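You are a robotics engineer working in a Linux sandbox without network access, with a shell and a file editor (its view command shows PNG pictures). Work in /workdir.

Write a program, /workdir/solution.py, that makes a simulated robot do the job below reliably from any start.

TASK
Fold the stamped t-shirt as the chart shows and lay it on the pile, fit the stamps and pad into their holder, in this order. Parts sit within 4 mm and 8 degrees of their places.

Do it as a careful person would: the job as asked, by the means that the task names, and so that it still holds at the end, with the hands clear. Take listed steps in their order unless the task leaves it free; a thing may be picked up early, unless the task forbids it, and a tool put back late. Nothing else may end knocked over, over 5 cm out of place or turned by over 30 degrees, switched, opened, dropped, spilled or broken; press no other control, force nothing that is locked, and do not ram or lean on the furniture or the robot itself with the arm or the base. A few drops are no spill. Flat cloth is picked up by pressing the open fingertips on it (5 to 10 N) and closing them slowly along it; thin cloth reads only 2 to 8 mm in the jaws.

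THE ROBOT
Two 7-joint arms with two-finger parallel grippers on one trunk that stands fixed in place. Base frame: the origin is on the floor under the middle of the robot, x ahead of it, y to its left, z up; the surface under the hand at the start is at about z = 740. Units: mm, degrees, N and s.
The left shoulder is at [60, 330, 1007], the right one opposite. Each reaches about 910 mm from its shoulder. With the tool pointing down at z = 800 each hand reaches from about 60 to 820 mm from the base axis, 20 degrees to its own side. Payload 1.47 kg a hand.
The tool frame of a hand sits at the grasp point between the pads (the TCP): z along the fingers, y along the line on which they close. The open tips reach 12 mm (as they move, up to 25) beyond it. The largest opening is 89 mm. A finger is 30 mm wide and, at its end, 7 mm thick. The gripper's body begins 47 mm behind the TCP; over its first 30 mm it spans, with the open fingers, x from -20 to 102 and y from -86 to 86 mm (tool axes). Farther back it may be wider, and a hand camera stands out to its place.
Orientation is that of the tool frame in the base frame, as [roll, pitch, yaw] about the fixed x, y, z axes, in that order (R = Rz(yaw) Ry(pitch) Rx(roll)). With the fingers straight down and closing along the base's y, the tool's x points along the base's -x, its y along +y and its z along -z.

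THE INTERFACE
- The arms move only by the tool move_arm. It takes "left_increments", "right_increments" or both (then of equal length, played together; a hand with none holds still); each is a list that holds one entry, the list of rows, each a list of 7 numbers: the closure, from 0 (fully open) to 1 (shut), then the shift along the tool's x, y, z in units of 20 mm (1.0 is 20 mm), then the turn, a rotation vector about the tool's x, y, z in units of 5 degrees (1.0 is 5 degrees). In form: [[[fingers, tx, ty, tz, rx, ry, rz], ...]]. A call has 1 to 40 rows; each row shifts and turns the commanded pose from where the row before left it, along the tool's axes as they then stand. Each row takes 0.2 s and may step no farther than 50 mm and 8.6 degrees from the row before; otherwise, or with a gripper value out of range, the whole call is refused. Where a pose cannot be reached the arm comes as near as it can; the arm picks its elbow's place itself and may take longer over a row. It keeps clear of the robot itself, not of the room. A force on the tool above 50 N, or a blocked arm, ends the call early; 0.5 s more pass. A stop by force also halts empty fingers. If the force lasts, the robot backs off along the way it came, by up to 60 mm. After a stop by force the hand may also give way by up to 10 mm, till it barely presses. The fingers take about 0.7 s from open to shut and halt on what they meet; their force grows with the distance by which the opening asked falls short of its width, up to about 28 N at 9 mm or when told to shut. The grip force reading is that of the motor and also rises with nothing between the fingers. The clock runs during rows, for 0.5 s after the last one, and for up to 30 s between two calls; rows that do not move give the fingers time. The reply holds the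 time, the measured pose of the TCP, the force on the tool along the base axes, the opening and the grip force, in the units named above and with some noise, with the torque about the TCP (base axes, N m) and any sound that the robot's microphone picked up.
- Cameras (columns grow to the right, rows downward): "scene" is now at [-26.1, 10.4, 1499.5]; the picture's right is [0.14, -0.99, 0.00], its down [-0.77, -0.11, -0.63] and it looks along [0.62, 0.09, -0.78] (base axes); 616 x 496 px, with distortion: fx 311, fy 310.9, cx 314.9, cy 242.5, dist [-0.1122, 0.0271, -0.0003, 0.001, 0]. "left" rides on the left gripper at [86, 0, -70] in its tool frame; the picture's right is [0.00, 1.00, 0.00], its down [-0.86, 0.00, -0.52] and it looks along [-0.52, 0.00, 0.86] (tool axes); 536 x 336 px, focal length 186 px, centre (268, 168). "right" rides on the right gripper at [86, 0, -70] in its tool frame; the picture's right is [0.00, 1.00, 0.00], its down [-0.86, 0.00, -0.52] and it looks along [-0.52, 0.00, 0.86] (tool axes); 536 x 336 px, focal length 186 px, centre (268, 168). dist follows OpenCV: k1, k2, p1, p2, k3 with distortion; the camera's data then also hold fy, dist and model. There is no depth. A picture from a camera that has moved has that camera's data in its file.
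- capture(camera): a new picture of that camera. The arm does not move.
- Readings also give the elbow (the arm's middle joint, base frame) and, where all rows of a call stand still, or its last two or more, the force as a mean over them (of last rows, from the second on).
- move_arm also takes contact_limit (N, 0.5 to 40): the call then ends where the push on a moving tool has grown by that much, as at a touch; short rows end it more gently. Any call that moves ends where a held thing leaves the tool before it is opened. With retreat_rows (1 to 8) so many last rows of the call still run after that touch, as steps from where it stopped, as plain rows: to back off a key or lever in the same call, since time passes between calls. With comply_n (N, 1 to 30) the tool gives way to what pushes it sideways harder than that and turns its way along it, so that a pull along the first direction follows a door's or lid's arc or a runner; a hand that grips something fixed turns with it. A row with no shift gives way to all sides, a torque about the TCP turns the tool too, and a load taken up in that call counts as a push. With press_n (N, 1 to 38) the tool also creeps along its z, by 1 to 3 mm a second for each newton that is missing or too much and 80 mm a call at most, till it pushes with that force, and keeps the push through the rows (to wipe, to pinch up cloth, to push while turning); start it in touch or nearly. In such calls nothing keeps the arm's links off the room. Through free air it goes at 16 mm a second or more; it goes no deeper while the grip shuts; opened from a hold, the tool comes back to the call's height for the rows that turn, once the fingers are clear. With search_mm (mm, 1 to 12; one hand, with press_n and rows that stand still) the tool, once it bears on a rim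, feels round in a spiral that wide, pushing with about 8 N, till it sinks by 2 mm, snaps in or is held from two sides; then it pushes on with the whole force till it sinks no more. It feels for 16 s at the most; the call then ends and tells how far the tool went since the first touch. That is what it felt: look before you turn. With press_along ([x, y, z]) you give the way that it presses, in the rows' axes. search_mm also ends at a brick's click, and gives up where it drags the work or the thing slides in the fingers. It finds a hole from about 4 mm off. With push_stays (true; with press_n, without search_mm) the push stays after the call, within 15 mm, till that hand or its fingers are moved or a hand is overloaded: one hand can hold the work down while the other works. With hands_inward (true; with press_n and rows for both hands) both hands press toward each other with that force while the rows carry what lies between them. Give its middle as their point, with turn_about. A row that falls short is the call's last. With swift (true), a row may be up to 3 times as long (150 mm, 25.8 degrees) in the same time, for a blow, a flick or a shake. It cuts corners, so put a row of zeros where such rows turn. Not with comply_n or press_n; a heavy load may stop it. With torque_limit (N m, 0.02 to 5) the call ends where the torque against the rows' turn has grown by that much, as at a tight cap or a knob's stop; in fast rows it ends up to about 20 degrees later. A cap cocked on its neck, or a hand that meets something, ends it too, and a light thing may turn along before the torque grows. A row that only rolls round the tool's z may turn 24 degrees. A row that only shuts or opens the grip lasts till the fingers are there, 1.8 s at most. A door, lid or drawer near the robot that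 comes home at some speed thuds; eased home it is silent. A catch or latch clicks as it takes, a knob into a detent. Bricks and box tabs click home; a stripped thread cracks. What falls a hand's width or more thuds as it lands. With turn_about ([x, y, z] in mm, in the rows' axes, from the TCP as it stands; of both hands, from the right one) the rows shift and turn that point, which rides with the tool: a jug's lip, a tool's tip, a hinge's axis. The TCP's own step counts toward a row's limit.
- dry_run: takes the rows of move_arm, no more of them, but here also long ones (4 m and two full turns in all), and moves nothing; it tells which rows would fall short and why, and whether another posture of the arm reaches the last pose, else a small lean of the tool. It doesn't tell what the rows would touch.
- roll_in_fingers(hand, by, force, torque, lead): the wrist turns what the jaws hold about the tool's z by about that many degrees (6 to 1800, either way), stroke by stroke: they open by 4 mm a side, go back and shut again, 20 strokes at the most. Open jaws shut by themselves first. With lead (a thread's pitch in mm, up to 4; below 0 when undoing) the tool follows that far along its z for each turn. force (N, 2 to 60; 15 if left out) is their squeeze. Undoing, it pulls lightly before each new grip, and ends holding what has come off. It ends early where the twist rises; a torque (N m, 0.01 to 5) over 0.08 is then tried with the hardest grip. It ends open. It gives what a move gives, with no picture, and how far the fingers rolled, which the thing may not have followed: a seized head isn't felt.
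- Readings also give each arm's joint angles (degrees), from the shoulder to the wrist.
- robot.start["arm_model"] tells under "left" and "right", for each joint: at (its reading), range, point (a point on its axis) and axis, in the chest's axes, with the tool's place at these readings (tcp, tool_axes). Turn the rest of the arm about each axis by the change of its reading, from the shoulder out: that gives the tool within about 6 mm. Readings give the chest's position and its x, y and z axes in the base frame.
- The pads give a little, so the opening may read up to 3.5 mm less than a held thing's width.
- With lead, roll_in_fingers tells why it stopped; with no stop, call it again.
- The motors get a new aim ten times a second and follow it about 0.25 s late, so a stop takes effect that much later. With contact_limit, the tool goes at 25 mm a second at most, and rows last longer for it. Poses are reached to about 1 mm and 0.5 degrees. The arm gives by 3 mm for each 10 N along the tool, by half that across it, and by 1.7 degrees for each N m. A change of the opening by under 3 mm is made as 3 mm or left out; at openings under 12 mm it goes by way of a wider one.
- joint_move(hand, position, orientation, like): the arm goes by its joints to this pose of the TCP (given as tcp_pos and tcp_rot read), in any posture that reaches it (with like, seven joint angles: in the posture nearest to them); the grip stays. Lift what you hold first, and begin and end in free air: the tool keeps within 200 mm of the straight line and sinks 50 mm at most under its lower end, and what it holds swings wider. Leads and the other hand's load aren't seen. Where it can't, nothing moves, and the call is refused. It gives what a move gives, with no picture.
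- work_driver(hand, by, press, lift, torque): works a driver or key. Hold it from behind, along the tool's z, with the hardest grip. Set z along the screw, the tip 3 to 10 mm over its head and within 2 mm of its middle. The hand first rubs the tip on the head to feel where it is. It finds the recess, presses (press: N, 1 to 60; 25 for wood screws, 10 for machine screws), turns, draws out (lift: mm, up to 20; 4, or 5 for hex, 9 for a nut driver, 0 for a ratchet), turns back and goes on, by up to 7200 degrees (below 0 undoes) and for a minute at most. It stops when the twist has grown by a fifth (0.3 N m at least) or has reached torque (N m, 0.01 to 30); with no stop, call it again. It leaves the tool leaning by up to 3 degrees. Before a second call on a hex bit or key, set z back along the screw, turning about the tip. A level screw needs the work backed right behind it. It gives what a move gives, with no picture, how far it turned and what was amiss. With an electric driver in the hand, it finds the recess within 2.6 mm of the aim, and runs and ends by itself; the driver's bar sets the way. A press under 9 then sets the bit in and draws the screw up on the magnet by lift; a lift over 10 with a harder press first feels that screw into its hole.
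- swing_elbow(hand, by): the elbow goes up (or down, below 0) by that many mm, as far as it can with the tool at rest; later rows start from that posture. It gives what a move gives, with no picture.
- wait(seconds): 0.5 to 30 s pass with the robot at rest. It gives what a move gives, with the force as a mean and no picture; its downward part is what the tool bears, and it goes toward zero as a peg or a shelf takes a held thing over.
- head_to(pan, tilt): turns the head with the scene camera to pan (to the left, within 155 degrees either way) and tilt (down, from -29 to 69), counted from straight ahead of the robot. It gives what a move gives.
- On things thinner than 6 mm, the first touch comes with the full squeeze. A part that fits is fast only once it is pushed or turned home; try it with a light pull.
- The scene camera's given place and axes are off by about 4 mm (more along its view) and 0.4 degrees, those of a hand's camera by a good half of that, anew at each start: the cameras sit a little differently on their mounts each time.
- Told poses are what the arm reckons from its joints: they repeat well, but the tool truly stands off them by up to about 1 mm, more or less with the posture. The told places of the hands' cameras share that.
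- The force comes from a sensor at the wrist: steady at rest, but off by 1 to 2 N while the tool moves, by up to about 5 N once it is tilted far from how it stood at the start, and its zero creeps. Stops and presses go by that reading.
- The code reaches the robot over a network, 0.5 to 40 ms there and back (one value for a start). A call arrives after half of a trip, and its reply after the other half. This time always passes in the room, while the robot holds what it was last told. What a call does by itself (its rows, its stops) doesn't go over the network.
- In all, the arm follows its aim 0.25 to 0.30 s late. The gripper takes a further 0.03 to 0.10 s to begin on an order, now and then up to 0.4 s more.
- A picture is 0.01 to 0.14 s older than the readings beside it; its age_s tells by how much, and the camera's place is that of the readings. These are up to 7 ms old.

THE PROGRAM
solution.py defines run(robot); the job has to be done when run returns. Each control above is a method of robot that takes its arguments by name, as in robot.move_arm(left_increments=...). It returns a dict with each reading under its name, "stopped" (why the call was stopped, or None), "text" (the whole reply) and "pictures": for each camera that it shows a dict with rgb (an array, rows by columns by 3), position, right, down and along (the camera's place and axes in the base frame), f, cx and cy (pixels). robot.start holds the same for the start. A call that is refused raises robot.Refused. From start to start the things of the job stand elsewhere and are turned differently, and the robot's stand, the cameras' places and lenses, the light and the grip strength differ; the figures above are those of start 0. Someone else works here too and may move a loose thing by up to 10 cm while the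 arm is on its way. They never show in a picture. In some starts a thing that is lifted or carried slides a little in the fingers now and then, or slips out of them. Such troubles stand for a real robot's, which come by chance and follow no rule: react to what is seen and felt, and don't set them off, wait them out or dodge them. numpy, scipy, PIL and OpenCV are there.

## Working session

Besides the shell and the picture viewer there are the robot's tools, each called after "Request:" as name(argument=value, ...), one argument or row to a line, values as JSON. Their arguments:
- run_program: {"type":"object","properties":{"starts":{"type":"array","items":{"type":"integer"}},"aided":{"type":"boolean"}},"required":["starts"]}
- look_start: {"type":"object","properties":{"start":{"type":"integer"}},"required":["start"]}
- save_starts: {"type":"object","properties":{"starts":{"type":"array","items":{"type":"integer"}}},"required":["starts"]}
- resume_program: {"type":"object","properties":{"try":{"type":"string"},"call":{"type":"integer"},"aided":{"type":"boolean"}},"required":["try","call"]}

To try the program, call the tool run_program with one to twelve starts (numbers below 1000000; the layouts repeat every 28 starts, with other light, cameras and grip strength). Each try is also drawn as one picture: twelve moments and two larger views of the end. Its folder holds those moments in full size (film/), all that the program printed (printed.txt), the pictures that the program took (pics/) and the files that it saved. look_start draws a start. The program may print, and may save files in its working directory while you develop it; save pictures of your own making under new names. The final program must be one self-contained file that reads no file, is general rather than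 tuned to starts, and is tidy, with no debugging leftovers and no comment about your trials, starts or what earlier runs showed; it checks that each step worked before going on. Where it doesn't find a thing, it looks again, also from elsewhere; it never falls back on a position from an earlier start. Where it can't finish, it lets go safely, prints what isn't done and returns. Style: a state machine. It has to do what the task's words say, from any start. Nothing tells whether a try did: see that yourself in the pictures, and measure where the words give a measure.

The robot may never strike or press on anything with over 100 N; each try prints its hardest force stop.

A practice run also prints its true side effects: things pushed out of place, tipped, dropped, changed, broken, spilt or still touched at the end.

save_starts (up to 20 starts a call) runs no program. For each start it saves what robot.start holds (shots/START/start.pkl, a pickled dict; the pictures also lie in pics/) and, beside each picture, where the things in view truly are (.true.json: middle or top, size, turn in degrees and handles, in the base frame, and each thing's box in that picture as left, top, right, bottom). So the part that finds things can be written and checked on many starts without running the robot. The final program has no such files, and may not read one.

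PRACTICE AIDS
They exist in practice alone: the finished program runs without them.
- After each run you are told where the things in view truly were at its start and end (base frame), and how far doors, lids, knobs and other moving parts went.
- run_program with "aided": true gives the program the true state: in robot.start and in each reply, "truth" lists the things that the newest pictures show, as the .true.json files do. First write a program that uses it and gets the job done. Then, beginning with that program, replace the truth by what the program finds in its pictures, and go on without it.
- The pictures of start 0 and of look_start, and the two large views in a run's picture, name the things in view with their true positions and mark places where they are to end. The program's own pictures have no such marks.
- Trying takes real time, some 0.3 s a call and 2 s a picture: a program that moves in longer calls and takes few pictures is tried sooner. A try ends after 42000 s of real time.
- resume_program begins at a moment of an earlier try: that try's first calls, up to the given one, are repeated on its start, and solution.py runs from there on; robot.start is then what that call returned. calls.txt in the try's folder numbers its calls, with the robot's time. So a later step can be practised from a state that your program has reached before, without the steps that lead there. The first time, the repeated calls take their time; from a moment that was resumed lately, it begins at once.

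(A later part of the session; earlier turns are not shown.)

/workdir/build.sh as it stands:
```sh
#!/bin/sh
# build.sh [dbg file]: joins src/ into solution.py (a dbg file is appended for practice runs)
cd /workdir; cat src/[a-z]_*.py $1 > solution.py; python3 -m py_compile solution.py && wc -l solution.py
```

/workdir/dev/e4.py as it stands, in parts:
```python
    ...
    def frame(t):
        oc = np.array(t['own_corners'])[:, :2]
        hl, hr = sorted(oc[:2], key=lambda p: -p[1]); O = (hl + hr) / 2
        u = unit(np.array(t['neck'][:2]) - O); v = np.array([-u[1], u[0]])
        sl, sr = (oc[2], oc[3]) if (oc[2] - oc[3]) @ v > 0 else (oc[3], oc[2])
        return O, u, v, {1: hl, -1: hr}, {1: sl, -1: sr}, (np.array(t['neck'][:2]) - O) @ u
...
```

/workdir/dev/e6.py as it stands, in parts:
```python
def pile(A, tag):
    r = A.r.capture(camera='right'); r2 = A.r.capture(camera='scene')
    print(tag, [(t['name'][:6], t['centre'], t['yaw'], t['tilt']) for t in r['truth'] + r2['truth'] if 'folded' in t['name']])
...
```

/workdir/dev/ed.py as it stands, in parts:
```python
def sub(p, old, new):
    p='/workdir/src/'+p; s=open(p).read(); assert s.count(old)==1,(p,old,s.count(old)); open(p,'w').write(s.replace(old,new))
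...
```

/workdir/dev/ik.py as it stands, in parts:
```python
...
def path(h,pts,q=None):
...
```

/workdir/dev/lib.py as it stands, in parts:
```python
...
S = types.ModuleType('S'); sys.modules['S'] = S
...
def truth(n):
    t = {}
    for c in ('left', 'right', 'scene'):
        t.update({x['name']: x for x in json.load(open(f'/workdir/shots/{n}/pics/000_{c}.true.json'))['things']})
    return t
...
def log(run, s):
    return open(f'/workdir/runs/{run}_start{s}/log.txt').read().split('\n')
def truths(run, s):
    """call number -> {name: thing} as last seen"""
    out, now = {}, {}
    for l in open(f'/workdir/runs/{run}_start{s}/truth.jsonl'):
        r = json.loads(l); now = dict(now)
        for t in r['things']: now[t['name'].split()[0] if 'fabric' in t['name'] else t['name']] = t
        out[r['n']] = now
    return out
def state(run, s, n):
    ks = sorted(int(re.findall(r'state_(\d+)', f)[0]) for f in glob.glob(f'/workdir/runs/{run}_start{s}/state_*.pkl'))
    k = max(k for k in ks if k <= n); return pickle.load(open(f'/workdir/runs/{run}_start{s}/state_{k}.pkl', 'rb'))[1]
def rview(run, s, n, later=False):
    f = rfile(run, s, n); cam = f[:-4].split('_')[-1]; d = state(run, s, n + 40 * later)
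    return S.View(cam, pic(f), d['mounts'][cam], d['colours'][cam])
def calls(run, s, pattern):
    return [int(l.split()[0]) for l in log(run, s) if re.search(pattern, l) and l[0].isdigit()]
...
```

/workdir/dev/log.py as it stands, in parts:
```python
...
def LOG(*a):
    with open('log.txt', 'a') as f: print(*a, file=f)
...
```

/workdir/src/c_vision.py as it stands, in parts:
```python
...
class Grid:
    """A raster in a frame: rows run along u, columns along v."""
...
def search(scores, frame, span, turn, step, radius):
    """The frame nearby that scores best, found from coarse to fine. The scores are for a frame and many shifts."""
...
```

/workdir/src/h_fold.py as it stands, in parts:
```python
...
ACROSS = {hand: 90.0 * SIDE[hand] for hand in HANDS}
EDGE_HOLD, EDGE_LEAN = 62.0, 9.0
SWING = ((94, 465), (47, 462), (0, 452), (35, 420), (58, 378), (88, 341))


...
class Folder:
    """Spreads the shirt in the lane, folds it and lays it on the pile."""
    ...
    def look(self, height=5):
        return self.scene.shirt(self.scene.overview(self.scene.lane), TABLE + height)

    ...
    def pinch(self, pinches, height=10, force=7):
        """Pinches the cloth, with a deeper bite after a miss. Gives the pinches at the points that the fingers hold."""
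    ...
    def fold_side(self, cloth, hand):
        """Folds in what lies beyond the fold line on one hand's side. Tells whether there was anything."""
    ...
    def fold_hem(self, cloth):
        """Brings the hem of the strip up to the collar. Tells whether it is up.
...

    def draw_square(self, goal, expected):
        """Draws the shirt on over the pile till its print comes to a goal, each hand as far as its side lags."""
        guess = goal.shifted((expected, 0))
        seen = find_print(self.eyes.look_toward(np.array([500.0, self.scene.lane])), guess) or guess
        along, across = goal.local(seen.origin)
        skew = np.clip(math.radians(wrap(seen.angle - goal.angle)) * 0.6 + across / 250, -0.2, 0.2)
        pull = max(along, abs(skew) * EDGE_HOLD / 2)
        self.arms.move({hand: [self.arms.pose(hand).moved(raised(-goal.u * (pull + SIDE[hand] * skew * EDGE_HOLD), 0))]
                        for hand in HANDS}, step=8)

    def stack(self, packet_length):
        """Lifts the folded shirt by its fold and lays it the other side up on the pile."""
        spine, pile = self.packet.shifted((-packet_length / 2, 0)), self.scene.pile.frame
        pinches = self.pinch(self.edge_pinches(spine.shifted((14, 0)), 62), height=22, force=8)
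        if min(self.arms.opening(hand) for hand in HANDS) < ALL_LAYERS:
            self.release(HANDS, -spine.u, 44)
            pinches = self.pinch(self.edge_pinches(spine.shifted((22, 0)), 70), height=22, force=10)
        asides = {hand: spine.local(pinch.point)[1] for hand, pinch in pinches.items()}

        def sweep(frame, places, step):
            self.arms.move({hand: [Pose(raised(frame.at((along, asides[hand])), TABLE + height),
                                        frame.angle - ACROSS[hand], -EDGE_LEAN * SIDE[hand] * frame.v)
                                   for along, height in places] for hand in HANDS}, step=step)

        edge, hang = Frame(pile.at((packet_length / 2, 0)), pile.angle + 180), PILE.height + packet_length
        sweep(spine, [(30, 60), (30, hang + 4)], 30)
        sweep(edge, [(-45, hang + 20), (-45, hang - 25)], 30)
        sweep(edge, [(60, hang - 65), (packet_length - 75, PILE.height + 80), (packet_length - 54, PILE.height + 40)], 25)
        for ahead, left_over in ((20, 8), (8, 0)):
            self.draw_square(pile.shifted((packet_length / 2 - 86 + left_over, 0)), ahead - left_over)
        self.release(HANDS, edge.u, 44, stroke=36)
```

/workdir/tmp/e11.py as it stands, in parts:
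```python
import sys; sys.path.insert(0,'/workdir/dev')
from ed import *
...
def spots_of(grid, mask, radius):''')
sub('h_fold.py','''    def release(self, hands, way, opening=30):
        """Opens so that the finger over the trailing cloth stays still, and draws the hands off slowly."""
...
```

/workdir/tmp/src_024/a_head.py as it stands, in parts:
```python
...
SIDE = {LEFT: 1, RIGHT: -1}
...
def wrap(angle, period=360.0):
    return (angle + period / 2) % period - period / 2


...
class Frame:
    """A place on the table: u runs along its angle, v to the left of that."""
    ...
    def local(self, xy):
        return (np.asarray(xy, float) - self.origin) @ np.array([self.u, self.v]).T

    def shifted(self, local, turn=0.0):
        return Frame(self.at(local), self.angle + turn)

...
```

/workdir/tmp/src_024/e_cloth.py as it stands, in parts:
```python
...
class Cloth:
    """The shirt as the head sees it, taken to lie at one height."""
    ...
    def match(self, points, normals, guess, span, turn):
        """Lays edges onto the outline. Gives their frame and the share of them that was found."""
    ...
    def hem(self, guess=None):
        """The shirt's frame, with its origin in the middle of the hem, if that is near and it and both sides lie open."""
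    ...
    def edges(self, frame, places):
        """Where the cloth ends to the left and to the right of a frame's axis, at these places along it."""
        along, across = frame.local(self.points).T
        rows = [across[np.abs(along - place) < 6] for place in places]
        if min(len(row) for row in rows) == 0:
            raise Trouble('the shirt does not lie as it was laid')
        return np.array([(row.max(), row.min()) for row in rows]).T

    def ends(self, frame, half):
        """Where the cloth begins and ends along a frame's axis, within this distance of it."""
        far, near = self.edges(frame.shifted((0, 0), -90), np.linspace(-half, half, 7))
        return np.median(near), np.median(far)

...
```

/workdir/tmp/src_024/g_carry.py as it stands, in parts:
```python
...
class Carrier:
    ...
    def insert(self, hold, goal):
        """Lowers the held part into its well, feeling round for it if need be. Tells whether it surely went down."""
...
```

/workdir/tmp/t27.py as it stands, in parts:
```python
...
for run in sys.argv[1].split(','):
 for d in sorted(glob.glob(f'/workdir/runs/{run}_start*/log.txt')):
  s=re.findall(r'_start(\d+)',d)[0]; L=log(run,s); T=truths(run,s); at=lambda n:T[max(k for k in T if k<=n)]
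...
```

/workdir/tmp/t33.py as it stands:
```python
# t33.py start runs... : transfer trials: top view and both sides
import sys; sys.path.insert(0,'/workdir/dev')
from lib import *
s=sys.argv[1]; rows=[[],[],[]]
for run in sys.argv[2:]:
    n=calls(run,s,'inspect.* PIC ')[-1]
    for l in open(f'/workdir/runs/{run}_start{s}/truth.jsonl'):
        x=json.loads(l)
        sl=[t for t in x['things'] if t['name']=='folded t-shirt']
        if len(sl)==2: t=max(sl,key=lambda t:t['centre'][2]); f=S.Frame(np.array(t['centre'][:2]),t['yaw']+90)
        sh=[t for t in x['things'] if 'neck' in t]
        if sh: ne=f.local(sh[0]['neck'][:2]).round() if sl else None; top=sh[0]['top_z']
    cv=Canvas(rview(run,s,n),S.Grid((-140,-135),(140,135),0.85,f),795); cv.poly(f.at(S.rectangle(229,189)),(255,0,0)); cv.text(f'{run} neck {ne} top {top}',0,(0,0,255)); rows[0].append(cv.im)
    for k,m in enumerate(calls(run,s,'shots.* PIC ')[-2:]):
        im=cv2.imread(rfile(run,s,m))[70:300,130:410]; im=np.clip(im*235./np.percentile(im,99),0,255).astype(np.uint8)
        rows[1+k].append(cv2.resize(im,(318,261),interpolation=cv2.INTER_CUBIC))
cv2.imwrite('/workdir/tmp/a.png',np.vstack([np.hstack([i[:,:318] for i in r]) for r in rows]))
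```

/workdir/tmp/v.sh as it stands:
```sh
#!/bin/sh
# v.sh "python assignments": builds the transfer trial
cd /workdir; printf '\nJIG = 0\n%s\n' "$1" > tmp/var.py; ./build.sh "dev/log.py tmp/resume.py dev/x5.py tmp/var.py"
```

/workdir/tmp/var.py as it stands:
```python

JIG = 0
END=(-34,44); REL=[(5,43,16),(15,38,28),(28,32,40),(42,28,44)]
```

```bash
cd /workdir && cat > tmp/e12.py <<'E'
import sys; sys.path.insert(0,'/workdir/dev')
from ed import *
sub('h_fold.py','''        for ahead, left_over in ((20, 8), (8, 0)):
            self.draw_square(pile.shifted((packet_length / 2 - 86 + left_over, 0)), ahead - left_over)
''','''        for left_over in (DRAW_STEP, 0):
            self.draw_square(pile.shifted((packet_length / 2 - 86 + left_over, 0)))
''')
sub('h_fold.py','def draw_square(self, goal, expected):','def draw_square(self, goal):')
sub('h_fold.py','guess = goal.shifted((expected, 0))','guess = goal.shifted((DRAW_STEP, 0))')
sub('h_fold.py','''EDGE_HOLD, EDGE_LEAN = 62.0, 9.0
''','''EDGE_HOLD, EDGE_LEAN = 62.0, 9.0
DRAW_STEP = 10.0
''')
E
python3 tmp/e12.py; cat >> dev/log.py <<'E'
_find_print = find_print
def find_print(view, guess):
    r = _find_print(view, guess)
    LOG('  .. find_print', r and (guess.local(r.origin).round(1) + [DRAW_STEP, 0], round(wrap(r.angle - guess.angle), 1))); return r
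E
cat > dev/x5.py <<'E'

STOP = ('RETURN_PILE',); CAP = 9000
_stack, _edge = Folder.stack, Folder.edge_pinches
def shots(self):
    for c in ('left', 'right'): self.eyes.look(c)
def stack(self, packet_length):
    _stack(self, packet_length); shots(self)
Folder.stack = stack
Folder.edge_pinches = staticmethod(lambda frame, opening: {h: replace(p, point=p.point + JIG * SIDE[h] * frame.u) for h, p in _edge(frame, opening).items()})
E
tmp/v.sh "JIG=0"
```

```text
2211 solution.py
```

Request:
resume_program(
  try="024_start468",
  call=170,
  aided=true,
)

```text
start 468: the program ran to its end; ended at 349 s after 19 calls; force stops 0; side effects: shirt pile was pushed out of place; picture: runs/029_start468/film.png
truly, at the start (base frame, mm): stamped t-shirt middle [512.0, -183.0, 766.0], its own corners (two of the hem, then the upper outer ends) [[531.0, -186.0, 741.0], [489.0, -135.0, 741.0], [462.0, -102.0, 745.0], [588.0, -245.0, 741.0]], the middle of its top edge [495.0, -69.0, 741.0], 24% lying open; stamp holder middle [549.0, 150.0, 748.0], turned 174.0 degrees; round fabric stamp middle [354.0, 64.0, 754.0], turned 166.0 degrees; square fabric stamp middle [332.0, 286.0, 754.0], turned -122.0 degrees; hexagon fabric stamp middle [426.0, 35.0, 754.0], turned -4.0 degrees; oblong fabric stamp middle [402.0, 228.0, 754.0], turned 87.0 degrees; fabric ink pad middle [489.0, 338.0, 751.0], turned -164.0 degrees; folding chart middle [716.0, -263.0, 873.0], turned -88.0 degrees; folded t-shirt middle [380.0, -403.0, 771.0], turned -63.0 degrees; folded t-shirt middle [387.0, -398.0, 750.0], turned -66.0 degrees
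truly, at the end (base frame, mm): stamped t-shirt middle [450.0, -186.0, 795.0], its own corners (two of the hem, then the upper outer ends) [[358.0, -229.0, 791.0], [350.0, -160.0, 788.0], [420.0, -140.0, 791.0], [431.0, -238.0, 801.0]], the middle of its top edge [336.0, -199.0, 783.0], 26% lying open; stamp holder middle [644.0, 392.0, 748.0], turned -180.0 degrees; round fabric stamp middle [245.0, 344.0, 754.0], turned -105.0 degrees; square fabric stamp middle [372.0, 424.0, 754.0], turned -123.0 degrees; hexagon fabric stamp middle [405.0, 344.0, 754.0], turned -4.0 degrees; oblong fabric stamp middle [325.0, 360.0, 754.0], turned 86.0 degrees; fabric ink pad middle [484.0, 375.0, 751.0], turned -164.0 degrees; folded t-shirt middle [442.0, -185.0, 771.0], turned 94.0 degrees; folded t-shirt middle [430.0, -192.0, 750.0], turned 91.0 degrees; folding chart middle [717.0, -263.0, 873.0], turned -88.0 degrees; bar tray middle [538.0, 900.0, 745.0], turned -90.0 degrees; side bar middle [573.0, 825.0, 752.0], turned 0.0 degrees
```

```bash
cd /workdir && grep -v '^==' runs/029_start468/log.txt | sed -n '6,22p' | cut -c1-170 | sed 's/ j\[[^]]*\]//g; s/<stack//g'; tmp/v.sh "JIG=-6"
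```

```text
5 pinch 2 t327 R32 l[394, 87, 782] o62.1 F[1, 0, 1] r[398, -43, 783] o62.4 F[0, 0, 0] 
6 pinch 13 t330 R200 l[424, 85, 774] o6.7 F[-2, 0, 8] r[427, -40, 773] o7.7 F[-3, 1, 11] 
7 sweep 9 t334 R305 l[419, 85, 1005] o6.4 F[0, 0, 1] r[423, -40, 1004] o6.7 F[0, 0, 0] 
8 sweep 11 t336 R387 l[291, -137, 980] o6.4 F[0, 0, 1] r[302, -263, 980] o6.7 F[0, 1, 0] 
9 sweep 11 t339 R475 l[483, -123, 845] o6.4 F[0, 0, 1] r[493, -246, 844] o6.7 F[0, 0, 0] 
10 look_toward<draw_square PIC scene [[339, -238, 793], [326, -172, 788], [394, -147, 791], [412, -244, 801]] neck [318, -210, 778] top 840.0
  .. find_print (array([12.7,  3.8]), np.float64(5.7))
11 draw_square 3 t340 R513 l[500, -121, 844] o6.4 F[0, 0, 1] r[501, -246, 844] o6.7 F[0, 0, 0] 
12 look_toward<draw_square PIC scene [[349, -233, 791], [339, -165, 788], [408, -143, 791], [421, -241, 801]] neck [329, -203, 779] top 841.0
  .. find_print (array([11.7, -1.7]), np.float64(0.9))
13 draw_square 2 t341 R543 l[512, -120, 845] o6.4 F[0, 0, 1] r[512, -245, 844] o6.7 F[0, 0, 0] 
14 release 8 t344 R584 l[569, -107, 881] o43.5 F[1, 0, 0] r[570, -248, 881] o44.5 F[0, 0, 0] 
15 shots PIC left [[358, -229, 791], [350, -160, 788], [420, -140, 791], [431, -238, 801]] neck [336, -199, 783] top 814.0
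16 shots PIC right [[358, -229, 791], [350, -160, 788], [420, -140, 791], [431, -238, 801]] neck [336, -199, 783] top 814.0
17 travel<rest<close_view<sight_stack 16 t348 R594 l[170, 730, 904] o43.5 F[0, 0, 1] 
18 travel<close_view<sight_stack<inspect 5 t349 R598 r[442, -191, 1038] o88.8 F[0, 0, 0] 
19 close_view<sight_stack<inspect PIC right [[358, -229, 791], [350, -160, 788], [420, -140, 791], [431, -238, 801]] neck [336, -199, 783] top 814.0
2211 solution.py
```

Request:
resume_program(
  try="024_start468",
  call=170,
  aided=true,
)

```text
start 468: the program ran to its end; ended at 357 s after 23 calls; force stops 0; side effects: shirt pile was pushed out of place; picture: runs/030_start468/film.png
truly, at the start (base frame, mm): stamped t-shirt middle [512.0, -183.0, 766.0], its own corners (two of the hem, then the upper outer ends) [[531.0, -186.0, 741.0], [489.0, -135.0, 741.0], [462.0, -102.0, 745.0], [588.0, -245.0, 741.0]], the middle of its top edge [495.0, -69.0, 741.0], 24% lying open; stamp holder middle [549.0, 150.0, 748.0], turned 174.0 degrees; round fabric stamp middle [354.0, 64.0, 754.0], turned 166.0 degrees; square fabric stamp middle [332.0, 286.0, 754.0], turned -122.0 degrees; hexagon fabric stamp middle [426.0, 35.0, 754.0], turned -4.0 degrees; oblong fabric stamp middle [402.0, 228.0, 754.0], turned 87.0 degrees; fabric ink pad middle [489.0, 338.0, 751.0], turned -164.0 degrees; folding chart middle [716.0, -263.0, 873.0], turned -88.0 degrees; folded t-shirt middle [380.0, -403.0, 771.0], turned -63.0 degrees; folded t-shirt middle [387.0, -398.0, 750.0], turned -66.0 degrees
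truly, at the end (base frame, mm): stamped t-shirt middle [446.0, -186.0, 797.0], its own corners (two of the hem, then the upper outer ends) [[358.0, -215.0, 799.0], [333.0, -158.0, 789.0], [411.0, -143.0, 791.0], [440.0, -228.0, 802.0]], the middle of its top edge [336.0, -201.0, 783.0], 25% lying open; stamp holder middle [644.0, 392.0, 748.0], turned -180.0 degrees; round fabric stamp middle [245.0, 344.0, 754.0], turned -105.0 degrees; square fabric stamp middle [372.0, 424.0, 754.0], turned -123.0 degrees; hexagon fabric stamp middle [405.0, 344.0, 754.0], turned -4.0 degrees; oblong fabric stamp middle [325.0, 360.0, 754.0], turned 86.0 degrees; fabric ink pad middle [484.0, 375.0, 751.0], turned -164.0 degrees; folded t-shirt middle [442.0, -185.0, 771.0], turned 94.0 degrees; folded t-shirt middle [430.0, -192.0, 750.0], turned 91.0 degrees; folding chart middle [717.0, -263.0, 873.0], turned -88.0 degrees; bar tray middle [538.0, 900.0, 745.0], turned -90.0 degrees; side bar middle [573.0, 825.0, 752.0], turned 0.0 degrees
```

```bash
cd /workdir && grep -v '^==' runs/030_start468/log.txt | sed -n '6,22p' | cut -c1-170 | sed 's/ j\[[^]]*\]//g; s/<stack//g'; python3 tmp/t33.py 468 029 030
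```

```text
5 pinch 2 t327 R27 l[388, 86, 782] o62.1 F[0, 0, 1] r[404, -44, 782] o62.4 F[0, 0, 0] 
6 pinch 13 t330 R121 l[418, 85, 774] o4.8 F[-1, 0, 8] r[433, -39, 772] o7.7 F[-3, 1, 10] 
7 release 7 t333 R182 l[395, 93, 820] o44.5 F[1, 0, 1] r[411, -49, 817] o43.5 F[0, 0, 0] 
8 travel<pinch 3 t335 R186 l[392, 88, 840] o70.4 F[0, 0, 1] r[407, -44, 843] o69.6 F[0, 0, 0] 
9 pinch 2 t336 R196 l[393, 87, 780] o70.4 F[0, 0, 1] r[408, -44, 781] o69.6 F[0, 0, 0] 
10 pinch 13 t339 R323 l[426, 84, 773] o6.7 F[-3, 0, 16] r[442, -37, 771] o8.0 F[-3, 0, 13] 
11 sweep 9 t341 R417 l[420, 85, 1001] o6.4 F[1, 0, 0] r[424, -41, 1000] o7.7 F[0, 0, -1] 
12 sweep 11 t344 R525 l[291, -139, 980] o6.4 F[1, 0, 1] r[301, -260, 979] o7.7 F[0, 0, 0] 
13 sweep 11 t347 R647 l[484, -123, 844] o6.4 F[0, 1, 1] r[492, -245, 844] o8.0 F[0, 0, 0] 
14 look_toward<draw_square PIC scene [[347, -221, 798], [318, -167, 786], [395, -148, 792], [429, -230, 801]] neck [329, -208, 777] top 852.0
  .. find_print (array([4.1, 6.9]), np.float64(4.6))
15 draw_square 2 t348 R693 l[493, -123, 845] o6.4 F[0, 0, 1] r[492, -245, 844] o8.0 F[0, 0, 0] 
16 look_toward<draw_square PIC scene [[349, -219, 798], [323, -162, 788], [401, -145, 792], [431, -229, 801]] neck [330, -204, 780] top 852.0
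  .. find_print (array([9.8, 1.6]), np.float64(0.0))
17 draw_square 2 t349 R734 l[503, -122, 844] o6.4 F[0, 0, 1] r[501, -244, 844] o8.0 F[0, 0, 0] 
18 release 8 t351 R783 l[560, -110, 881] o43.5 F[0, 0, 1] r[559, -247, 881] o44.0 F[0, 0, 0] 
19 shots PIC left [[358, -215, 799], [333, -158, 789], [411, -143, 791], [440, -228, 802]] neck [336, -201, 783] top 821.0
```

View /workdir/tmp/a.png

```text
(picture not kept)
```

```bash
cd /workdir; cat > tmp/t36.py <<'E'
# strip edges after the side folds, in the hem frame; packet size
import sys; sys.path.insert(0,'/workdir/dev')
from lib import *
P=np.array([60,120,180,220,280,340,385])
for run in sys.argv[1:]:
  R=[]
  for d in sorted(glob.glob(f'/workdir/runs/{run}_start*')):
    s=d.split('_start')[1]; ns=calls(run,s,'overview<fold_hem.* PIC')
    if not ns: continue
    n=ns[0]; st=state(run,s,n); hem=S.Frame(*st['hem']); g=S.Grid((-30,-150),(470,150),2.5,hem)
    try:
        c=S.Cloth(rview(run,s,n),g,745,np.True_); e=c.edges(hem,P[1:]); 
    except Exception as x: print(s,x); continue
    pk=[l.split('[')[-1][:-2] for l in log(run,s) if '.. packet' in l]
    nf=len(calls(run,s,r'pinch<turn_over<fold_side.* 1[03] t'))
    op=[re.findall(r' o([\d.]+)',l) for l in log(run,s) if re.search(r'^\d+ pinch<turn_over<fold_side.* 1[03] t',l)]
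    print(run,s,'hid',int(st['table'][0]+5-hem.origin[0]),'L',e[0].round().astype(int),'R',(-e[1]).round().astype(int),pk,op); R.append(e)
  R=np.array(R); print('   mean',R.mean(0).round(1).tolist(),'sd',R.std(0).round(1).tolist())
E
python3 tmp/t36.py 022 023 024 2>&1 | cut -c1-210
```

```text
022 396 hid 10 L [83 85 88 90 90 88] R [88 85 85 82 82 80] ['210, 168'] []
022 398 hid 4 L [85 83 80 80 80 80] R [83 88 92 95 97 95] ['207, 174'] []
022 400 hid 9 L [85 88 88 85 88 85] R [90 88 85 82 85 85] ['211, 170'] []
022 402 hid 8 L [93 93 93 90 90 90] R [90 92 90 87 87 85] ['216, 176'] []
022 403 hid 11 L [83 83 83 80 80 80] R [85 87 87 85 87 87] ['213, 168'] []
022 404 hid 78 L [82 90 92 92 92 92] R [80 78 78 80 85 85] ['204, 174'] []
022 405 hid 5 L [85 88 90 92 95 95] R [87 90 88 85 82 82] ['208, 173'] []
022 409 hid 8 L [88 88 90 90 92 92] R [85 85 85 88 90 92] ['202, 172'] []
022 413 hid 29 L [87 90 90 87 87 82] R [ 78  85  85 108  88  83] ['199, 174'] []
022 416 hid 6 L [85 85 85 85 88 88] R [90 88 88 88 90 87] ['201, 168'] []
022 417 hid 4 L [82 87 90 92 95 97] R [85 85 83 80 80 78] ['215, 170'] []
   mean [[85.2, 87.0, 88.0, 87.7, 88.9, 88.2], [-85.5, -86.4, -85.9, -87.3, -86.8, -85.5]] sd [[2.9, 3.0, 3.8, 4.5, 4.9, 5.6], [4.0, 3.6, 3.7, 7.6, 4.5, 4.9]]
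023 421 hid 6 L [ 95  98  98 100 100 100] R [90 90 88 88 88 85] ['211, 180'] [['2.7', '2.7'], ['2.7', '3.6']]
023 422 hid 22 L [ 92  95  98 100 105 105] R [ 95  95  95  97 100 100] ['217, 192'] [['1.6', '2.7'], ['2.3', '2.0']]
023 424 hid 7 L [ 93  98 100 100 103 103] R [85 92 95 95 95 95] [] [['2.3', '3.2'], ['3.2', '2.3']]
023 425 hid 11 L [ 93  95  95  98 100 100] R [93 90 90 85 87 85] ['212, 180'] [['4.5', '3.2'], ['2.4', '3.2']]
023 428 hid 6 L [93 95 95 98 98 93] R [ 88  92  92  97 107  92] [] [['2.3', '2.9'], ['3.2', '2.9']]
023 432 hid 72 L [87 90 90 90 90 90] R [ 88  93  95 105 100  98] [] [['3.2', '2.4'], ['2.8', '2.4']]
023 434 hid 7 L [95 97 97 97 97 95] R [93 93 93 90 90 90] ['221, 190'] [['2.8', '2.4'], ['2.4', '2.4']]
023 436 hid 19 L [ 92  92  95  98 100 100] R [78 80 80 80 80 80] ['219, 172'] [['3.6', '2.9'], ['3.1', '2.9']]
023 438 hid 0 L [90 90 90 90 90 90] R [90 93 93 90 93 90] ['208, 180'] [['3.1', '2.4'], ['2.7', '2.4']]
023 439 hid 38 L [88 88 90 90 92 92] R [ 92  95  95  98 103 102] [] [['3.2', '2.9'], ['2.3', '3.2']]
023 443 hid 56 L [90 93 95 95 98 98] R [93 93 90 90 95 85] ['216, 182'] [['4.0', '2.9'], ['2.4', '4.5']]
   mean [[91.6, 93.6, 94.8, 95.9, 97.5, 96.8], [-89.3, -91.4, -91.4, -92.3, -94.3, -91.1]] sd [[2.4, 3.3, 3.3, 3.9, 4.6, 4.9], [4.7, 3.9, 4.3, 6.7, 7.5, 6.8]]
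024 452 hid 5 L [85 85 85 85 88 88] R [90 90 92 90 90 87] ['220, 178'] [['3.2', '2.8'], ['2.8', '2.4']]
024 456 hid 17 L [90 95 95 93 93 90] R [92 92 92 92 95 95] ['210, 184'] [['2.4', '3.1'], ['2.4', '1.9']]
024 457 hid 5 L [88 88 88 85 88 85] R [82 88 88 87 92 90] ['212, 170'] [['4.3', '2.9'], ['3.2', '3.6']]
024 460 hid 77 L [80 85 88 90 93 93] R [85 87 87 85 95 85] ['210, 175'] [['2.8', '3.2'], ['3.2', '3.5']]
024 463 hid 38 L [82 80 80 80 82 80] R [83 88 90 90 93 83] ['193, 169'] [['4.0', '2.5'], ['2.5', '4.5']]
024 467 hid 53 L [83 88 88 88 90 90] R [90 88 88 82 82 82] ['215, 170'] [['3.1', '2.8'], ['2.5', '3.1']]
024 468 hid 26 L [85 85 85 85 85 85] R [85 85 82 82 82 77] ['199, 170'] [['3.2', '3.2'], ['2.4', '3.2']]
024 470 hid 12 L [ 95  98 100 105 108 108] R [88 85 83 78 75 73] ['211, 176'] [['3.1', '2.9'], ['2.4', '3.1']]
024 471 hid 47 L [88 90 90 88 90 90] R [90 90 90 88 90 90] ['210, 179'] [['3.0', '2.7'], ['2.3', '2.7']]
024 474 hid 19 L [83 83 83 83 83 83] R [90 92 92 90 92 90] ['202, 168'] [['3.1', '3.1'], ['2.9', '3.1']]
024 475 hid 10 L [88 90 90 88 90 85] R [90 93 90 88 93 90] ['210, 174'] [['3.2', '2.9'], ['2.9', '1.9']]
024 488 hid 72 L [83 90 90 93 95 95] R [95 92 87 85 82 82] ['199, 176'] [['2.4', '2.8'], ['2.4', '3.2']]
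   mean [[85.6, 87.9, 88.3, 88.3, 90.2, 89.2], [-88.3, -89.2, -88.5, -86.5, -88.5, -85.4]] sd [[4.0, 4.8, 5.1, 6.2, 6.4, 6.9], [3.7, 2.8, 3.3, 4.0, 6.1, 6.0]]
```

```bash
cd /workdir && cat > tmp/t37.py <<'E'
import sys; sys.path.insert(0,'/workdir/dev')
from lib import *
for run in sys.argv[1:]:
  for d in sorted(glob.glob(f'/workdir/runs/{run}_start*')):
    s=d.split('_start')[1]; ns=calls(run,s,'overview<fold_hem.* PIC'); T=truths(run,s); L=log(run,s)
    for n in ns:
        st=state(run,s,n); hem=S.Frame(*st['hem']); g=S.Grid((-30,-150),(470,150),2.5,hem); t=T[n]['stamped t-shirt']
        c=S.Cloth(rview(run,s,n),g,745,g.xy[...,0]>st['table'][0]-30); e=c.ends(hem,55)
        nx=[l for l in L if re.match(r'\d+ (pinch<)?turn_over<fold_hem',l) and int(l.split()[0])>n]
        pin=[l for l in nx if re.match(r'\d+ pinch.* 1[03] t',l)][0]; ov=[l for l in nx if re.match(r'\d+ turn_over',l)]
        px=lambda l:np.mean([int(x) for x in re.findall(r' [lr]\[(-?\d+),',l)])
        pk=[l.split('[')[-1][:-2] for l in L if '.. packet' in l]
        m=calls(run,s,'look_closely<stack.* PIC'); t2=T[m[0]]['stamped t-shirt'] if m else t
        o=hem.origin[0]
        print(run,s,'front',round(st['table'][0]-o),'ends',np.round(e),'true hem',[(round(c[0]-o),round(c[2]-740)) for c in t['own_corners'][:2]],'neck',round(t['neck'][0]-o),'pinch',round(px(pin)-o),'to',ov and round(px(ov[0])-o),pk,'neck',round(t2['neck'][0]-o),'hem',[round(c[0]-o) for c in t2['own_corners'][:2]])
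E
python3 tmp/t37.py 023 024 2>&1 | cut -c1-210
```

```text
023 421 front 1 ends [-10. 427.] true hem [(2, 13), (6, 20)] neck 418 pinch 12 to 328 ['211, 180'] neck 417 hem [392, 387]
023 422 front 18 ends [ -8. 427.] true hem [(11, 11), (7, 17)] neck 415 pinch 28 to 370 ['217, 192'] neck 415 hem [392, 394]
023 424 front 3 ends [-10. 425.] true hem [(10, 26), (6, 17)] neck 420 pinch 13 to [] [] neck 420 hem [10, 6]
023 424 front 3 ends [  2. 428.] true hem [(17, 22), (12, 16)] neck 420 pinch 24 to [] [] neck 420 hem [17, 12]
023 424 front 3 ends [  7. 425.] true hem [(15, 20), (13, 14)] neck 420 pinch 28 to [] [] neck 420 hem [15, 13]
023 425 front 7 ends [ -5. 418.] true hem [(5, 11), (10, 16)] neck 418 pinch 17 to 323 ['212, 180'] neck 418 hem [386, 386]
023 428 front 1 ends [ -5. 425.] true hem [(0, 19), (9, 15)] neck 415 pinch 15 to [] [] neck 415 hem [0, 9]
023 428 front 1 ends [  5. 427.] true hem [(8, 20), (17, 14)] neck 415 pinch 26 to [] [] neck 415 hem [8, 17]
023 428 front 1 ends [ 12. 428.] true hem [(11, 16), (21, 13)] neck 415 pinch 33 to [] [] neck 415 hem [11, 21]
023 432 front 67 ends [ 40. 420.] true hem [(52, 21), (37, 1)] neck 412 pinch 78 to 173 [] neck 412 hem [52, 37]
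023 432 front -15 ends [ 20. 340.] true hem [(120, 11), (68, 37)] neck 330 pinch 42 to [] [] neck 330 hem [120, 68]
023 432 front -15 ends [ 32. 348.] true hem [(126, 9), (86, 27)] neck 340 pinch 53 to [] [] neck 340 hem [126, 86]
023 434 front 3 ends [-12. 425.] true hem [(14, 13), (11, 16)] neck 419 pinch 13 to 323 ['221, 190'] neck 419 hem [368, 380]
023 436 front 14 ends [ -5. 425.] true hem [(2, 16), (4, 13)] neck 420 pinch 24 to 351 ['219, 172'] neck 420 hem [375, 374]
023 436 front 14 ends [  0. 423.] true hem [(7, 14), (9, 14)] neck 420 pinch 25 to 351 ['219, 172'] neck 420 hem [375, 374]
023 438 front -5 ends [-10. 428.] true hem [(-5, 9), (2, 23)] neck 418 pinch 9 to 310 ['208, 180'] neck 416 hem [402, 383]
023 439 front 34 ends [  7. 422.] true hem [(27, 38), (15, 25)] neck 411 pinch 44 to 107 [] neck 411 hem [27, 15]
023 439 front -15 ends [  2. 370.] true hem [(42, 65), (9, 48)] neck 362 pinch 23 to [] [] neck 362 hem [42, 9]
023 439 front -15 ends [ 18. 370.] true hem [(42, 55), (13, 34)] neck 362 pinch 39 to [] [] neck 362 hem [42, 13]
023 443 front 52 ends [ 25. 415.] true hem [(31, 39), (8, 2)] neck 408 pinch 62 to 142 ['216, 182'] neck 406 hem [337, 347]
023 443 front -15 ends [  8. 345.] true hem [(75, 53), (45, 40)] neck 339 pinch 28 to 303 ['216, 182'] neck 339 hem [270, 280]
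024 452 front 0 ends [ -8. 422.] true hem [(4, 20), (1, 16)] neck 420 pinch 14 to 323 ['220, 178'] neck 419 hem [389, 401]
024 456 front 12 ends [ -5. 427.] true hem [(9, 15), (1, 18)] neck 418 pinch 25 to 327 ['210, 184'] neck 415 hem [414, 423]
024 457 front 0 ends [ -8. 422.] true hem [(4, 26), (4, 13)] neck 420 pinch 14 to 325 ['212, 170'] neck 419 hem [389, 394]
024 460 front 73 ends [ 47. 415.] true hem [(83, 26), (37, -6)] neck 410 pinch 148 to 216 ['210, 175'] neck 406 hem [285, 317]
024 460 front -5 ends [  3. 335.] true hem [(110, 12), (61, 2)] neck 328 pinch 25 to 287 ['210, 175'] neck 328 hem [207, 239]
024 463 front 34 ends [  7. 408.] true hem [(1, 12), (-3, 11)] neck 405 pinch 46 to 339 ['193, 169'] neck 405 hem [341, 323]
024 467 front 49 ends [ 22. 420.] true hem [(30, -38), (20, -18)] neck 416 pinch 124 to 168 ['215, 170'] neck 415 hem [388, 381]
024 467 front -5 ends [ 12. 368.] true hem [(21, 17), (33, 20)] neck 361 pinch 36 to 322 ['215, 170'] neck 361 hem [334, 327]
024 468 front 22 ends [ -3. 420.] true hem [(-7, 11), (3, 16)] neck 415 pinch 33 to 364 ['199, 170'] neck 412 hem [349, 362]
024 470 front 7 ends [ -3. 428.] true hem [(9, 19), (12, 20)] neck 424 pinch 20 to 328 ['211, 176'] neck 424 hem [396, 395]
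024 471 front 43 ends [ 15. 420.] true hem [(57, 50), (7, -23)] neck 413 pinch 117 to 155 ['210, 179'] neck 411 hem [338, 402]
024 471 front -5 ends [  7. 370.] true hem [(76, 43), (15, 16)] neck 364 pinch 30 to 324 ['210, 179'] neck 363 hem [290, 354]
024 474 front 15 ends [ -5. 432.] true hem [(10, 10), (7, 14)] neck 425 pinch 27 to 356 ['202, 168'] neck 423 hem [418, 420]
024 475 front 5 ends [ -5. 433.] true hem [(7, 11), (6, 18)] neck 423 pinch 18 to 331 ['210, 174'] neck 423 hem [401, 406]
024 488 front 67 ends [ 42. 420.] true hem [(42, -61), (16, -16)] neck 414 pinch 142 to 205 ['199, 176'] neck 413 hem [406, 397]
024 488 front -5 ends [  7. 345.] true hem [(15, 10), (12, 17)] neck 340 pinch 31 to 298 ['199, 176'] neck 341 hem [334, 325]
```

```bash
cd /workdir && python3 - <<'E'
import json
L=[json.loads(l) for l in open('runs/023_start434/truth.jsonl')]
for x in L:
    if x['n']==189:
        for t in x['things']:
            if 'shirt' in t['name']: print(t)
E
cat src/g_pile.py | head -170; cat src/d_table.py
```

```text
{'name': 'stamped t-shirt', 'centre': [461.0, -261.0, 795.0], 'corners': [[321.0, -332.0, 791.0], [556.0, -352.0, 795.0], [558.0, -178.0, 801.0], [344.0, -161.0, 781.0]], 'top_z': 820.0, 'own_corners': [[414.0, -342.0, 789.0], [413.0, -216.0, 786.0], [400.0, -224.0, 783.0], [429.0, -284.0, 796.0]], 'lies_open': 0.31, 'neck': [324.0, -255.0, 782.0]}
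{'name': 'folded t-shirt', 'centre': [441.0, -262.0, 771.0], 'size': [189.0, 229.0, 21.0], 'yaw': 89.0, 'tilt': 0, 'foot_top_z': [761.0, 782.0]}
{'name': 'folded t-shirt', 'centre': [431.0, -262.0, 750.0], 'size': [189.0, 229.0, 21.0], 'yaw': 86.0, 'tilt': 0, 'foot_top_z': [738.0, 762.0]}
# ---------------------------------------------------------------- sliding the pile

CURVE = 0.09
AMPLE_GAP = 30.0
EASY_X = 470.0


@dataclass(frozen=True)
class Pusher:
    """Open fingers against a side of the pile, leaning clear of what lies on it.

    The side is the angle of its normal in the pile's frame. A flip of 180 has the camera over the pile.
    The fingers come down and go up at a gap from that side.
    """
    hand: str
    side: float
    flip: float
    lean: float
    gap: float

    def pose(self, pile, off=0.0):
        face, half = pile.shifted((0, 0), self.side), abs(PILE.outline[0] @ heading(self.side))
        spot = raised(face.at((half + 13.5 + off * self.gap, 0)), TABLE + 5 + 0.2 * self.lean)
        tips = Pose(spot, face.angle + 180 + self.flip, -self.lean * face.u, FULL_OPENING)
        return replace(tips, point=tips.at((0, 0, tips_short(FULL_OPENING))))


def course(pile, goal, side):
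    """The frames through which a push from one side takes the pile toward a goal, curving by CURVE degrees a mm at most."""
    face = goal.shifted((0, 0), side)
    distance, aside = face.local(pile.origin)
    first = wrap(pile.angle - goal.angle)
    turn = np.clip(-first, -CURVE * distance, CURVE * distance)
    spare = CURVE * distance - abs(turn)
    bulge = np.clip(6 * (bearing((distance, aside)) - first - turn / 2), -spare, spare)
    shares = np.linspace(0, 1, 2 + int(distance / 22))
    angles = first + shares * (turn + bulge * (1 - shares))
    drifts = np.append(0, np.cumsum(np.tan(np.radians(angles[1:] + angles[:-1]) / 2))) * distance * shares[1]
    return [Frame(face.at((distance * (1 - share), aside - drift)), goal.angle + angle)
            for share, drift, angle in zip(shares, drifts, angles)]


class Slider:
    """Draws the bare pile by its top, and pushes it by its sides once the shirt lies on it."""

    def __init__(self, arms, scene):
        self.arms, self.scene = arms, scene
        self.failed = []

    def drawing(self, goal):
        """The poses that draw the pile to a goal, turning it on the near part of the table and as far as the wrist can."""
        start, plans = self.scene.pile.frame, []
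        shortest, way = wrap(goal.angle - start.angle), goal.origin - start.origin
        middle = start.origin + way * ([0.9, 0.25] if way[0] < 0 else [0.2, 0.4])
        turned = goal.origin - unit(goal.origin - middle) * min(50, 0.3 * length(way))
        points = raised([start.origin, middle, turned, goal.origin], TABLE + PILE.height - tips_short(FULL_OPENING))
        for turn, share, roll in itertools.product(
                (shortest, shortest - math.copysign(360, shortest)), (1, 0.5, 0), range(15, 350, 15)):
            yaws = azimuth(RIGHT, start.origin) + roll + share * (turn + np.clip(turn, -6, 6)) * np.array([0, 0, 1, 1])
            if all(12 < yaw - azimuth(RIGHT, point) < 348 for point, yaw in zip(points, yaws)):
                poses = [squarely(RIGHT, Pose(point, yaw, opening=FULL_OPENING)) for point, yaw in zip(points, yaws)]
                if all(self.scene.table.allows(RIGHT, pose) and pose.lean @ heading(pose.yaw) < 20 for pose in poses):
                    cost = 3 * abs(wrap(shortest - share * turn)) + abs(share * turn) + 0.05 * abs(roll - 180)
                    plans.append((cost + sum(length(pose.lean) for pose in poses), poses))
        if not plans:
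            raise Trouble('the pile is out of reach')
        return min(plans, key=lambda plan: plan[0])[1]

    def draw(self, goal):
        """Presses the open fingers on the pile and draws it toward a goal."""
        arms, scene = self.arms, self.scene
        poses = self.drawing(goal)
        scene.homes.setdefault(PILE, scene.pile)
        arms.rest(LEFT)
        arms.travel({RIGHT: poses[0].lifted(14)})
        if not arms.touch_down(RIGHT, 26, 4):
            raise Trouble('the fingers missed the pile')
        sunk = arms.pose(RIGHT).point[2] - poses[0].point[2]
        arms.follow({RIGHT: [pose.lifted(sunk) for pose in [poses[0]] * 3 + poses + [poses[-1]]]},
                    step=18, turn=6, press_n=8)
        reached = arms.pose(RIGHT)
        scene.pile = Item(PILE, Frame(reached.point[:2], scene.pile.frame.angle + reached.yaw - poses[0].yaw))
        arms.lift_off(RIGHT, 60)

    def pusher(self, hand, side, frames):
        """The pusher that can follow one side of the pile through these frames, or None."""
        for (lean, gap), flip in itertools.product(((12, AMPLE_GAP), (25, AMPLE_GAP), (16, 16), (4, 18)), (0, 180)):
            pusher = Pusher(hand, side, flip, lean, gap)
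            if any(pusher == other and frames[0].near(frame, 30, 12) for other, frame in self.failed):
                continue
            poses = [pusher.pose(frames[0], 1), pusher.pose(frames[-1], 1), *map(pusher.pose, frames[2::3])]
            if (all(self.scene.table.allows(hand, pose) for pose in poses)
                    and np.ptp([twist(hand, pose) for pose in poses]) < 200):
                return pusher
        return None

    def stays_clear(self, frames, doubt):
        """Whether the pile stays well on the table, off the chart and off what was set aside."""
        table = self.scene.table
        gaps = [table.chart_gap(raised(frame.at(edge_samples(PILE.outline, 40)[0]), TABLE)) for frame in frames]
        return (min(gaps) >= min(gaps[0], 22 + doubt) and frames[-1].origin[1] < self.scene.lane + 50 - doubt
                and all(frame.origin[0] > table.front + 60 + doubt for frame in frames[1:]))

    @staticmethod
    def strokes(pile, home):
        """What might be done next: the side that each hand takes, and the frames that the pile goes through."""
        wanted = wrap(home.angle - pile.angle)
        for side in range(0, 360, 90):
            facing = (pile.angle + side) % 360
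            for turn in {np.clip(facing + turn, 42, 162) - facing for turn in (wanted, wanted - 20, wanted + 20, -70, -45, 45, 70)}:
                if 42 < facing < 162 and abs(turn) > 12:
                    yield ({LEFT: side, RIGHT: side + 180},
                           [pile.shifted((0, 0), step) for step in np.linspace(0, turn, 2 + int(abs(turn) / 6))])
            for share, turn in ((1, 0), (0.75, 0), (0.5, 0), (1, -12), (1, 12)):
                if abs(wanted + turn) < 30 and home.shifted((0, 0), side + turn).local(pile.origin)[0] > 8:
                    frames = course(pile, home.shifted((0, 0), turn), side)
                    yield {RIGHT: side}, frames[:1 + math.ceil(share * (len(frames) - 1))]
            for distance in (50, 110, 180):
                yield {RIGHT: side}, course(pile, pile.shifted(-distance * heading(side)), side)

    def next_stroke(self, home):
        """The first stroke of the shortest series that brings the pile home, or None if none is worth making.

        A later stroke counts only if it could also be made with the pile a little off its planned place.
        """
        def misfit(frame):
            """How badly the pile is placed, and about how many strokes would mend that."""
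            off, turn = length(frame.origin - home.origin), abs(wrap(frame.angle - home.angle))
            worth = math.hypot(off, 1.8 * turn) / 12
            return (100 + turn, 2.5 + turn / 45) if turn > 28 else (worth, min(worth, 1 + worth / 25))

        order, seen = itertools.count(), set()
        queue, best = [(0, next(order), 0, None, {}, [self.scene.pile.frame])], (math.inf, None)
        while queue and len(seen) < 200 and queue[0][0] < best[0]:
            _, _, count, first, sides, frames = heapq.heappop(queue)
            pile, doubt = frames[-1], 12 if first else 0
            key = (*np.round(pile.origin / 12), round(pile.angle % 360 / 6))
            if key in seen or sides and not self.stays_clear(frames, doubt):
                continue
            doubtful = [Frame(frame.origin + [math.copysign(doubt, frame.origin[0] - EASY_X), 0], frame.angle)
                        for frame in frames]
            pushers = {hand: self.pusher(hand, side, doubtful) for hand, side in sides.items()}
            if all(pushers.values()):
                seen.add(key)
                count += 1.5 * any(pusher.gap < AMPLE_GAP for pusher in pushers.values())
                first = first or pushers and (pushers, frames)
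                best = min(best, (count + misfit(pile)[0], first), key=lambda result: result[0])
                for sides, frames in self.strokes(pile, home):
                    heapq.heappush(queue, (count + 1 + misfit(frames[-1])[1], next(order), count + 1, first, sides, frames))
        return best[1]

    def shove(self, pushers, frames):
        """Sets the fingers down beside the pile, takes it through these frames and lifts them off."""
        arms, first, last = self.arms, frames[0], frames[-1]
        arms.rest(*(hand for hand in HANDS if hand not in pushers))
        try:
            arms.travel({hand: pusher.pose(first, 1).lifted(70) for hand, pusher in pushers.items()}, TABLE + 150)
            arms.move({hand: [pusher.pose(first, 1)] for hand, pusher in pushers.items()}, step=25)
            self.scene.pile = Item(PILE, last)
            arms.move({hand: [pusher.pose(first, off) for off in (0.67, 0.33, 0.13)] + [*map(pusher.pose, frames)]
                       + [pusher.pose(last, off) for off in (0, 0.5, 1)] + [pusher.pose(last, 1).lifted(70)]
                       for hand, pusher in pushers.items()}, step=25)
        except Trouble:
            self.failed += [(pusher, first) for pusher in pushers.values()]
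            raise

# ---------------------------------------------------------------- the table

ROOM = Grid((100, -1400), (1150, 900), 4.0)
TABLE_WIDTH = 1400.0


@dataclass
class Table:
    """The green table, the chart on it and the bare part of the table beside it."""
    front: float
    left: float
    right: float
    chart: Frame
    chart_width: float
    spare: np.ndarray

    @property
    def outline(self):
        return np.array([[self.front, self.left], [self.front, self.right],
                         [self.front + 680, self.right], [self.front + 680, self.left]])

    def room_for_shirt(self, y):
        """How far ahead the chart lets the collar of a shirt come, spread in a lane about this y."""
        foot = self.chart.at([(0, v) for v in np.linspace(-1, 1, 60) * self.chart_width / 2])
        aside = np.abs(foot[:, 1] - y)
        return (foot[:, 0] + 0.4 * np.maximum(aside - 55, 0))[aside < 260].min(initial=self.front + 560)

    def chart_gap(self, points):
        """The least distance of these points from the chart, which leans back."""
        ahead, aside = self.chart.local(points[:, :2]).T
        height = points[:, 2] - TABLE
        return np.max([CHART_SLOPE * height - ahead, np.abs(aside) - self.chart_width / 2,
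                       height - CHART_HEIGHT], axis=0).min()

    def allows(self, hand, pose):
        body = pose.at(BODY)
        return (in_reach(hand, pose) and not cramped(hand, pose) and 8 < twist(hand, pose) < 352
                and span(OTHER[hand], pose.point) > 265
                and self.chart_gap(body) > 5 and body[:, 1].min() > self.left - TABLE_WIDTH + 25)

    def bare(self, grid):
        """The cells of a grid that lie on the table, before the chart or beside it."""
        ahead, aside = np.moveaxis(self.chart.local(grid.xy), -1, 0)
        return grid.fill(self.outline, 40) & ((ahead < 70) | (np.abs(aside) > self.chart_width / 2 + 60))


def find_table(view):
    top = TopView(view, ROOM, TABLE)
    green = largest(ROOM.opened(top.green & (top.light > 0.45) | top.cloth & (ROOM.xy[..., 0] < 750), 10))
    xs, ys = ROOM.xy[..., 0], ROOM.xy[..., 1]
    columns = green.sum(axis=0) * ROOM.cell > 150
    if columns.sum() * ROOM.cell < 600:
        return None
    front = np.percentile(np.where(green, xs, np.inf).min(axis=0)[columns], 35)
    rows = (ROOM.us > front + 30) & (ROOM.us < front + 400)
    left = np.percentile(np.where(green, ys, -1e4).max(axis=1)[rows], 70)
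    right = np.percentile(np.where(green, ys, 1e4).min(axis=1)[rows], 10)

    behind = (xs > front + 330) & (xs < front + 640) & (ys < left - 60) & (ys > right + 60)
    paper = behind & top.seen & (top.light > 1.2) & ~(top.green | top.cloth | top.wood)
    paper = largest(ROOM.opened(ROOM.closed(paper, 20), 12))
    if not paper.any():
        return None
    hull = cv2.approxPolyDP(cv2.convexHull(np.float32(ROOM.xy[paper])), 7, True)[:, 0].astype(float)
    start, end = max(zip(hull, np.roll(hull, -1, axis=0)),
                     key=lambda edge: (edge[0] - edge[1])[1] - 2 * abs((edge[0] - edge[1])[0]))
    chart = Frame((start + end) / 2, bearing(start - end) - 90)

    beside = top.seen & (ys > left + 40) & (ys < left + 460) & (xs > front - 20) & (xs < front + 500)
    even = np.abs(ROOM.blur(top.light, 4) / ROOM.blur(top.light, 14) - 1) < 0.07
    spare = beside & even & (top.red > 0.13) & (top.red < 0.4) & (top.light > 0.6)
    return Table(front, left, right, chart, length(end - start) + 60, ROOM.opened(spare, 20))
```

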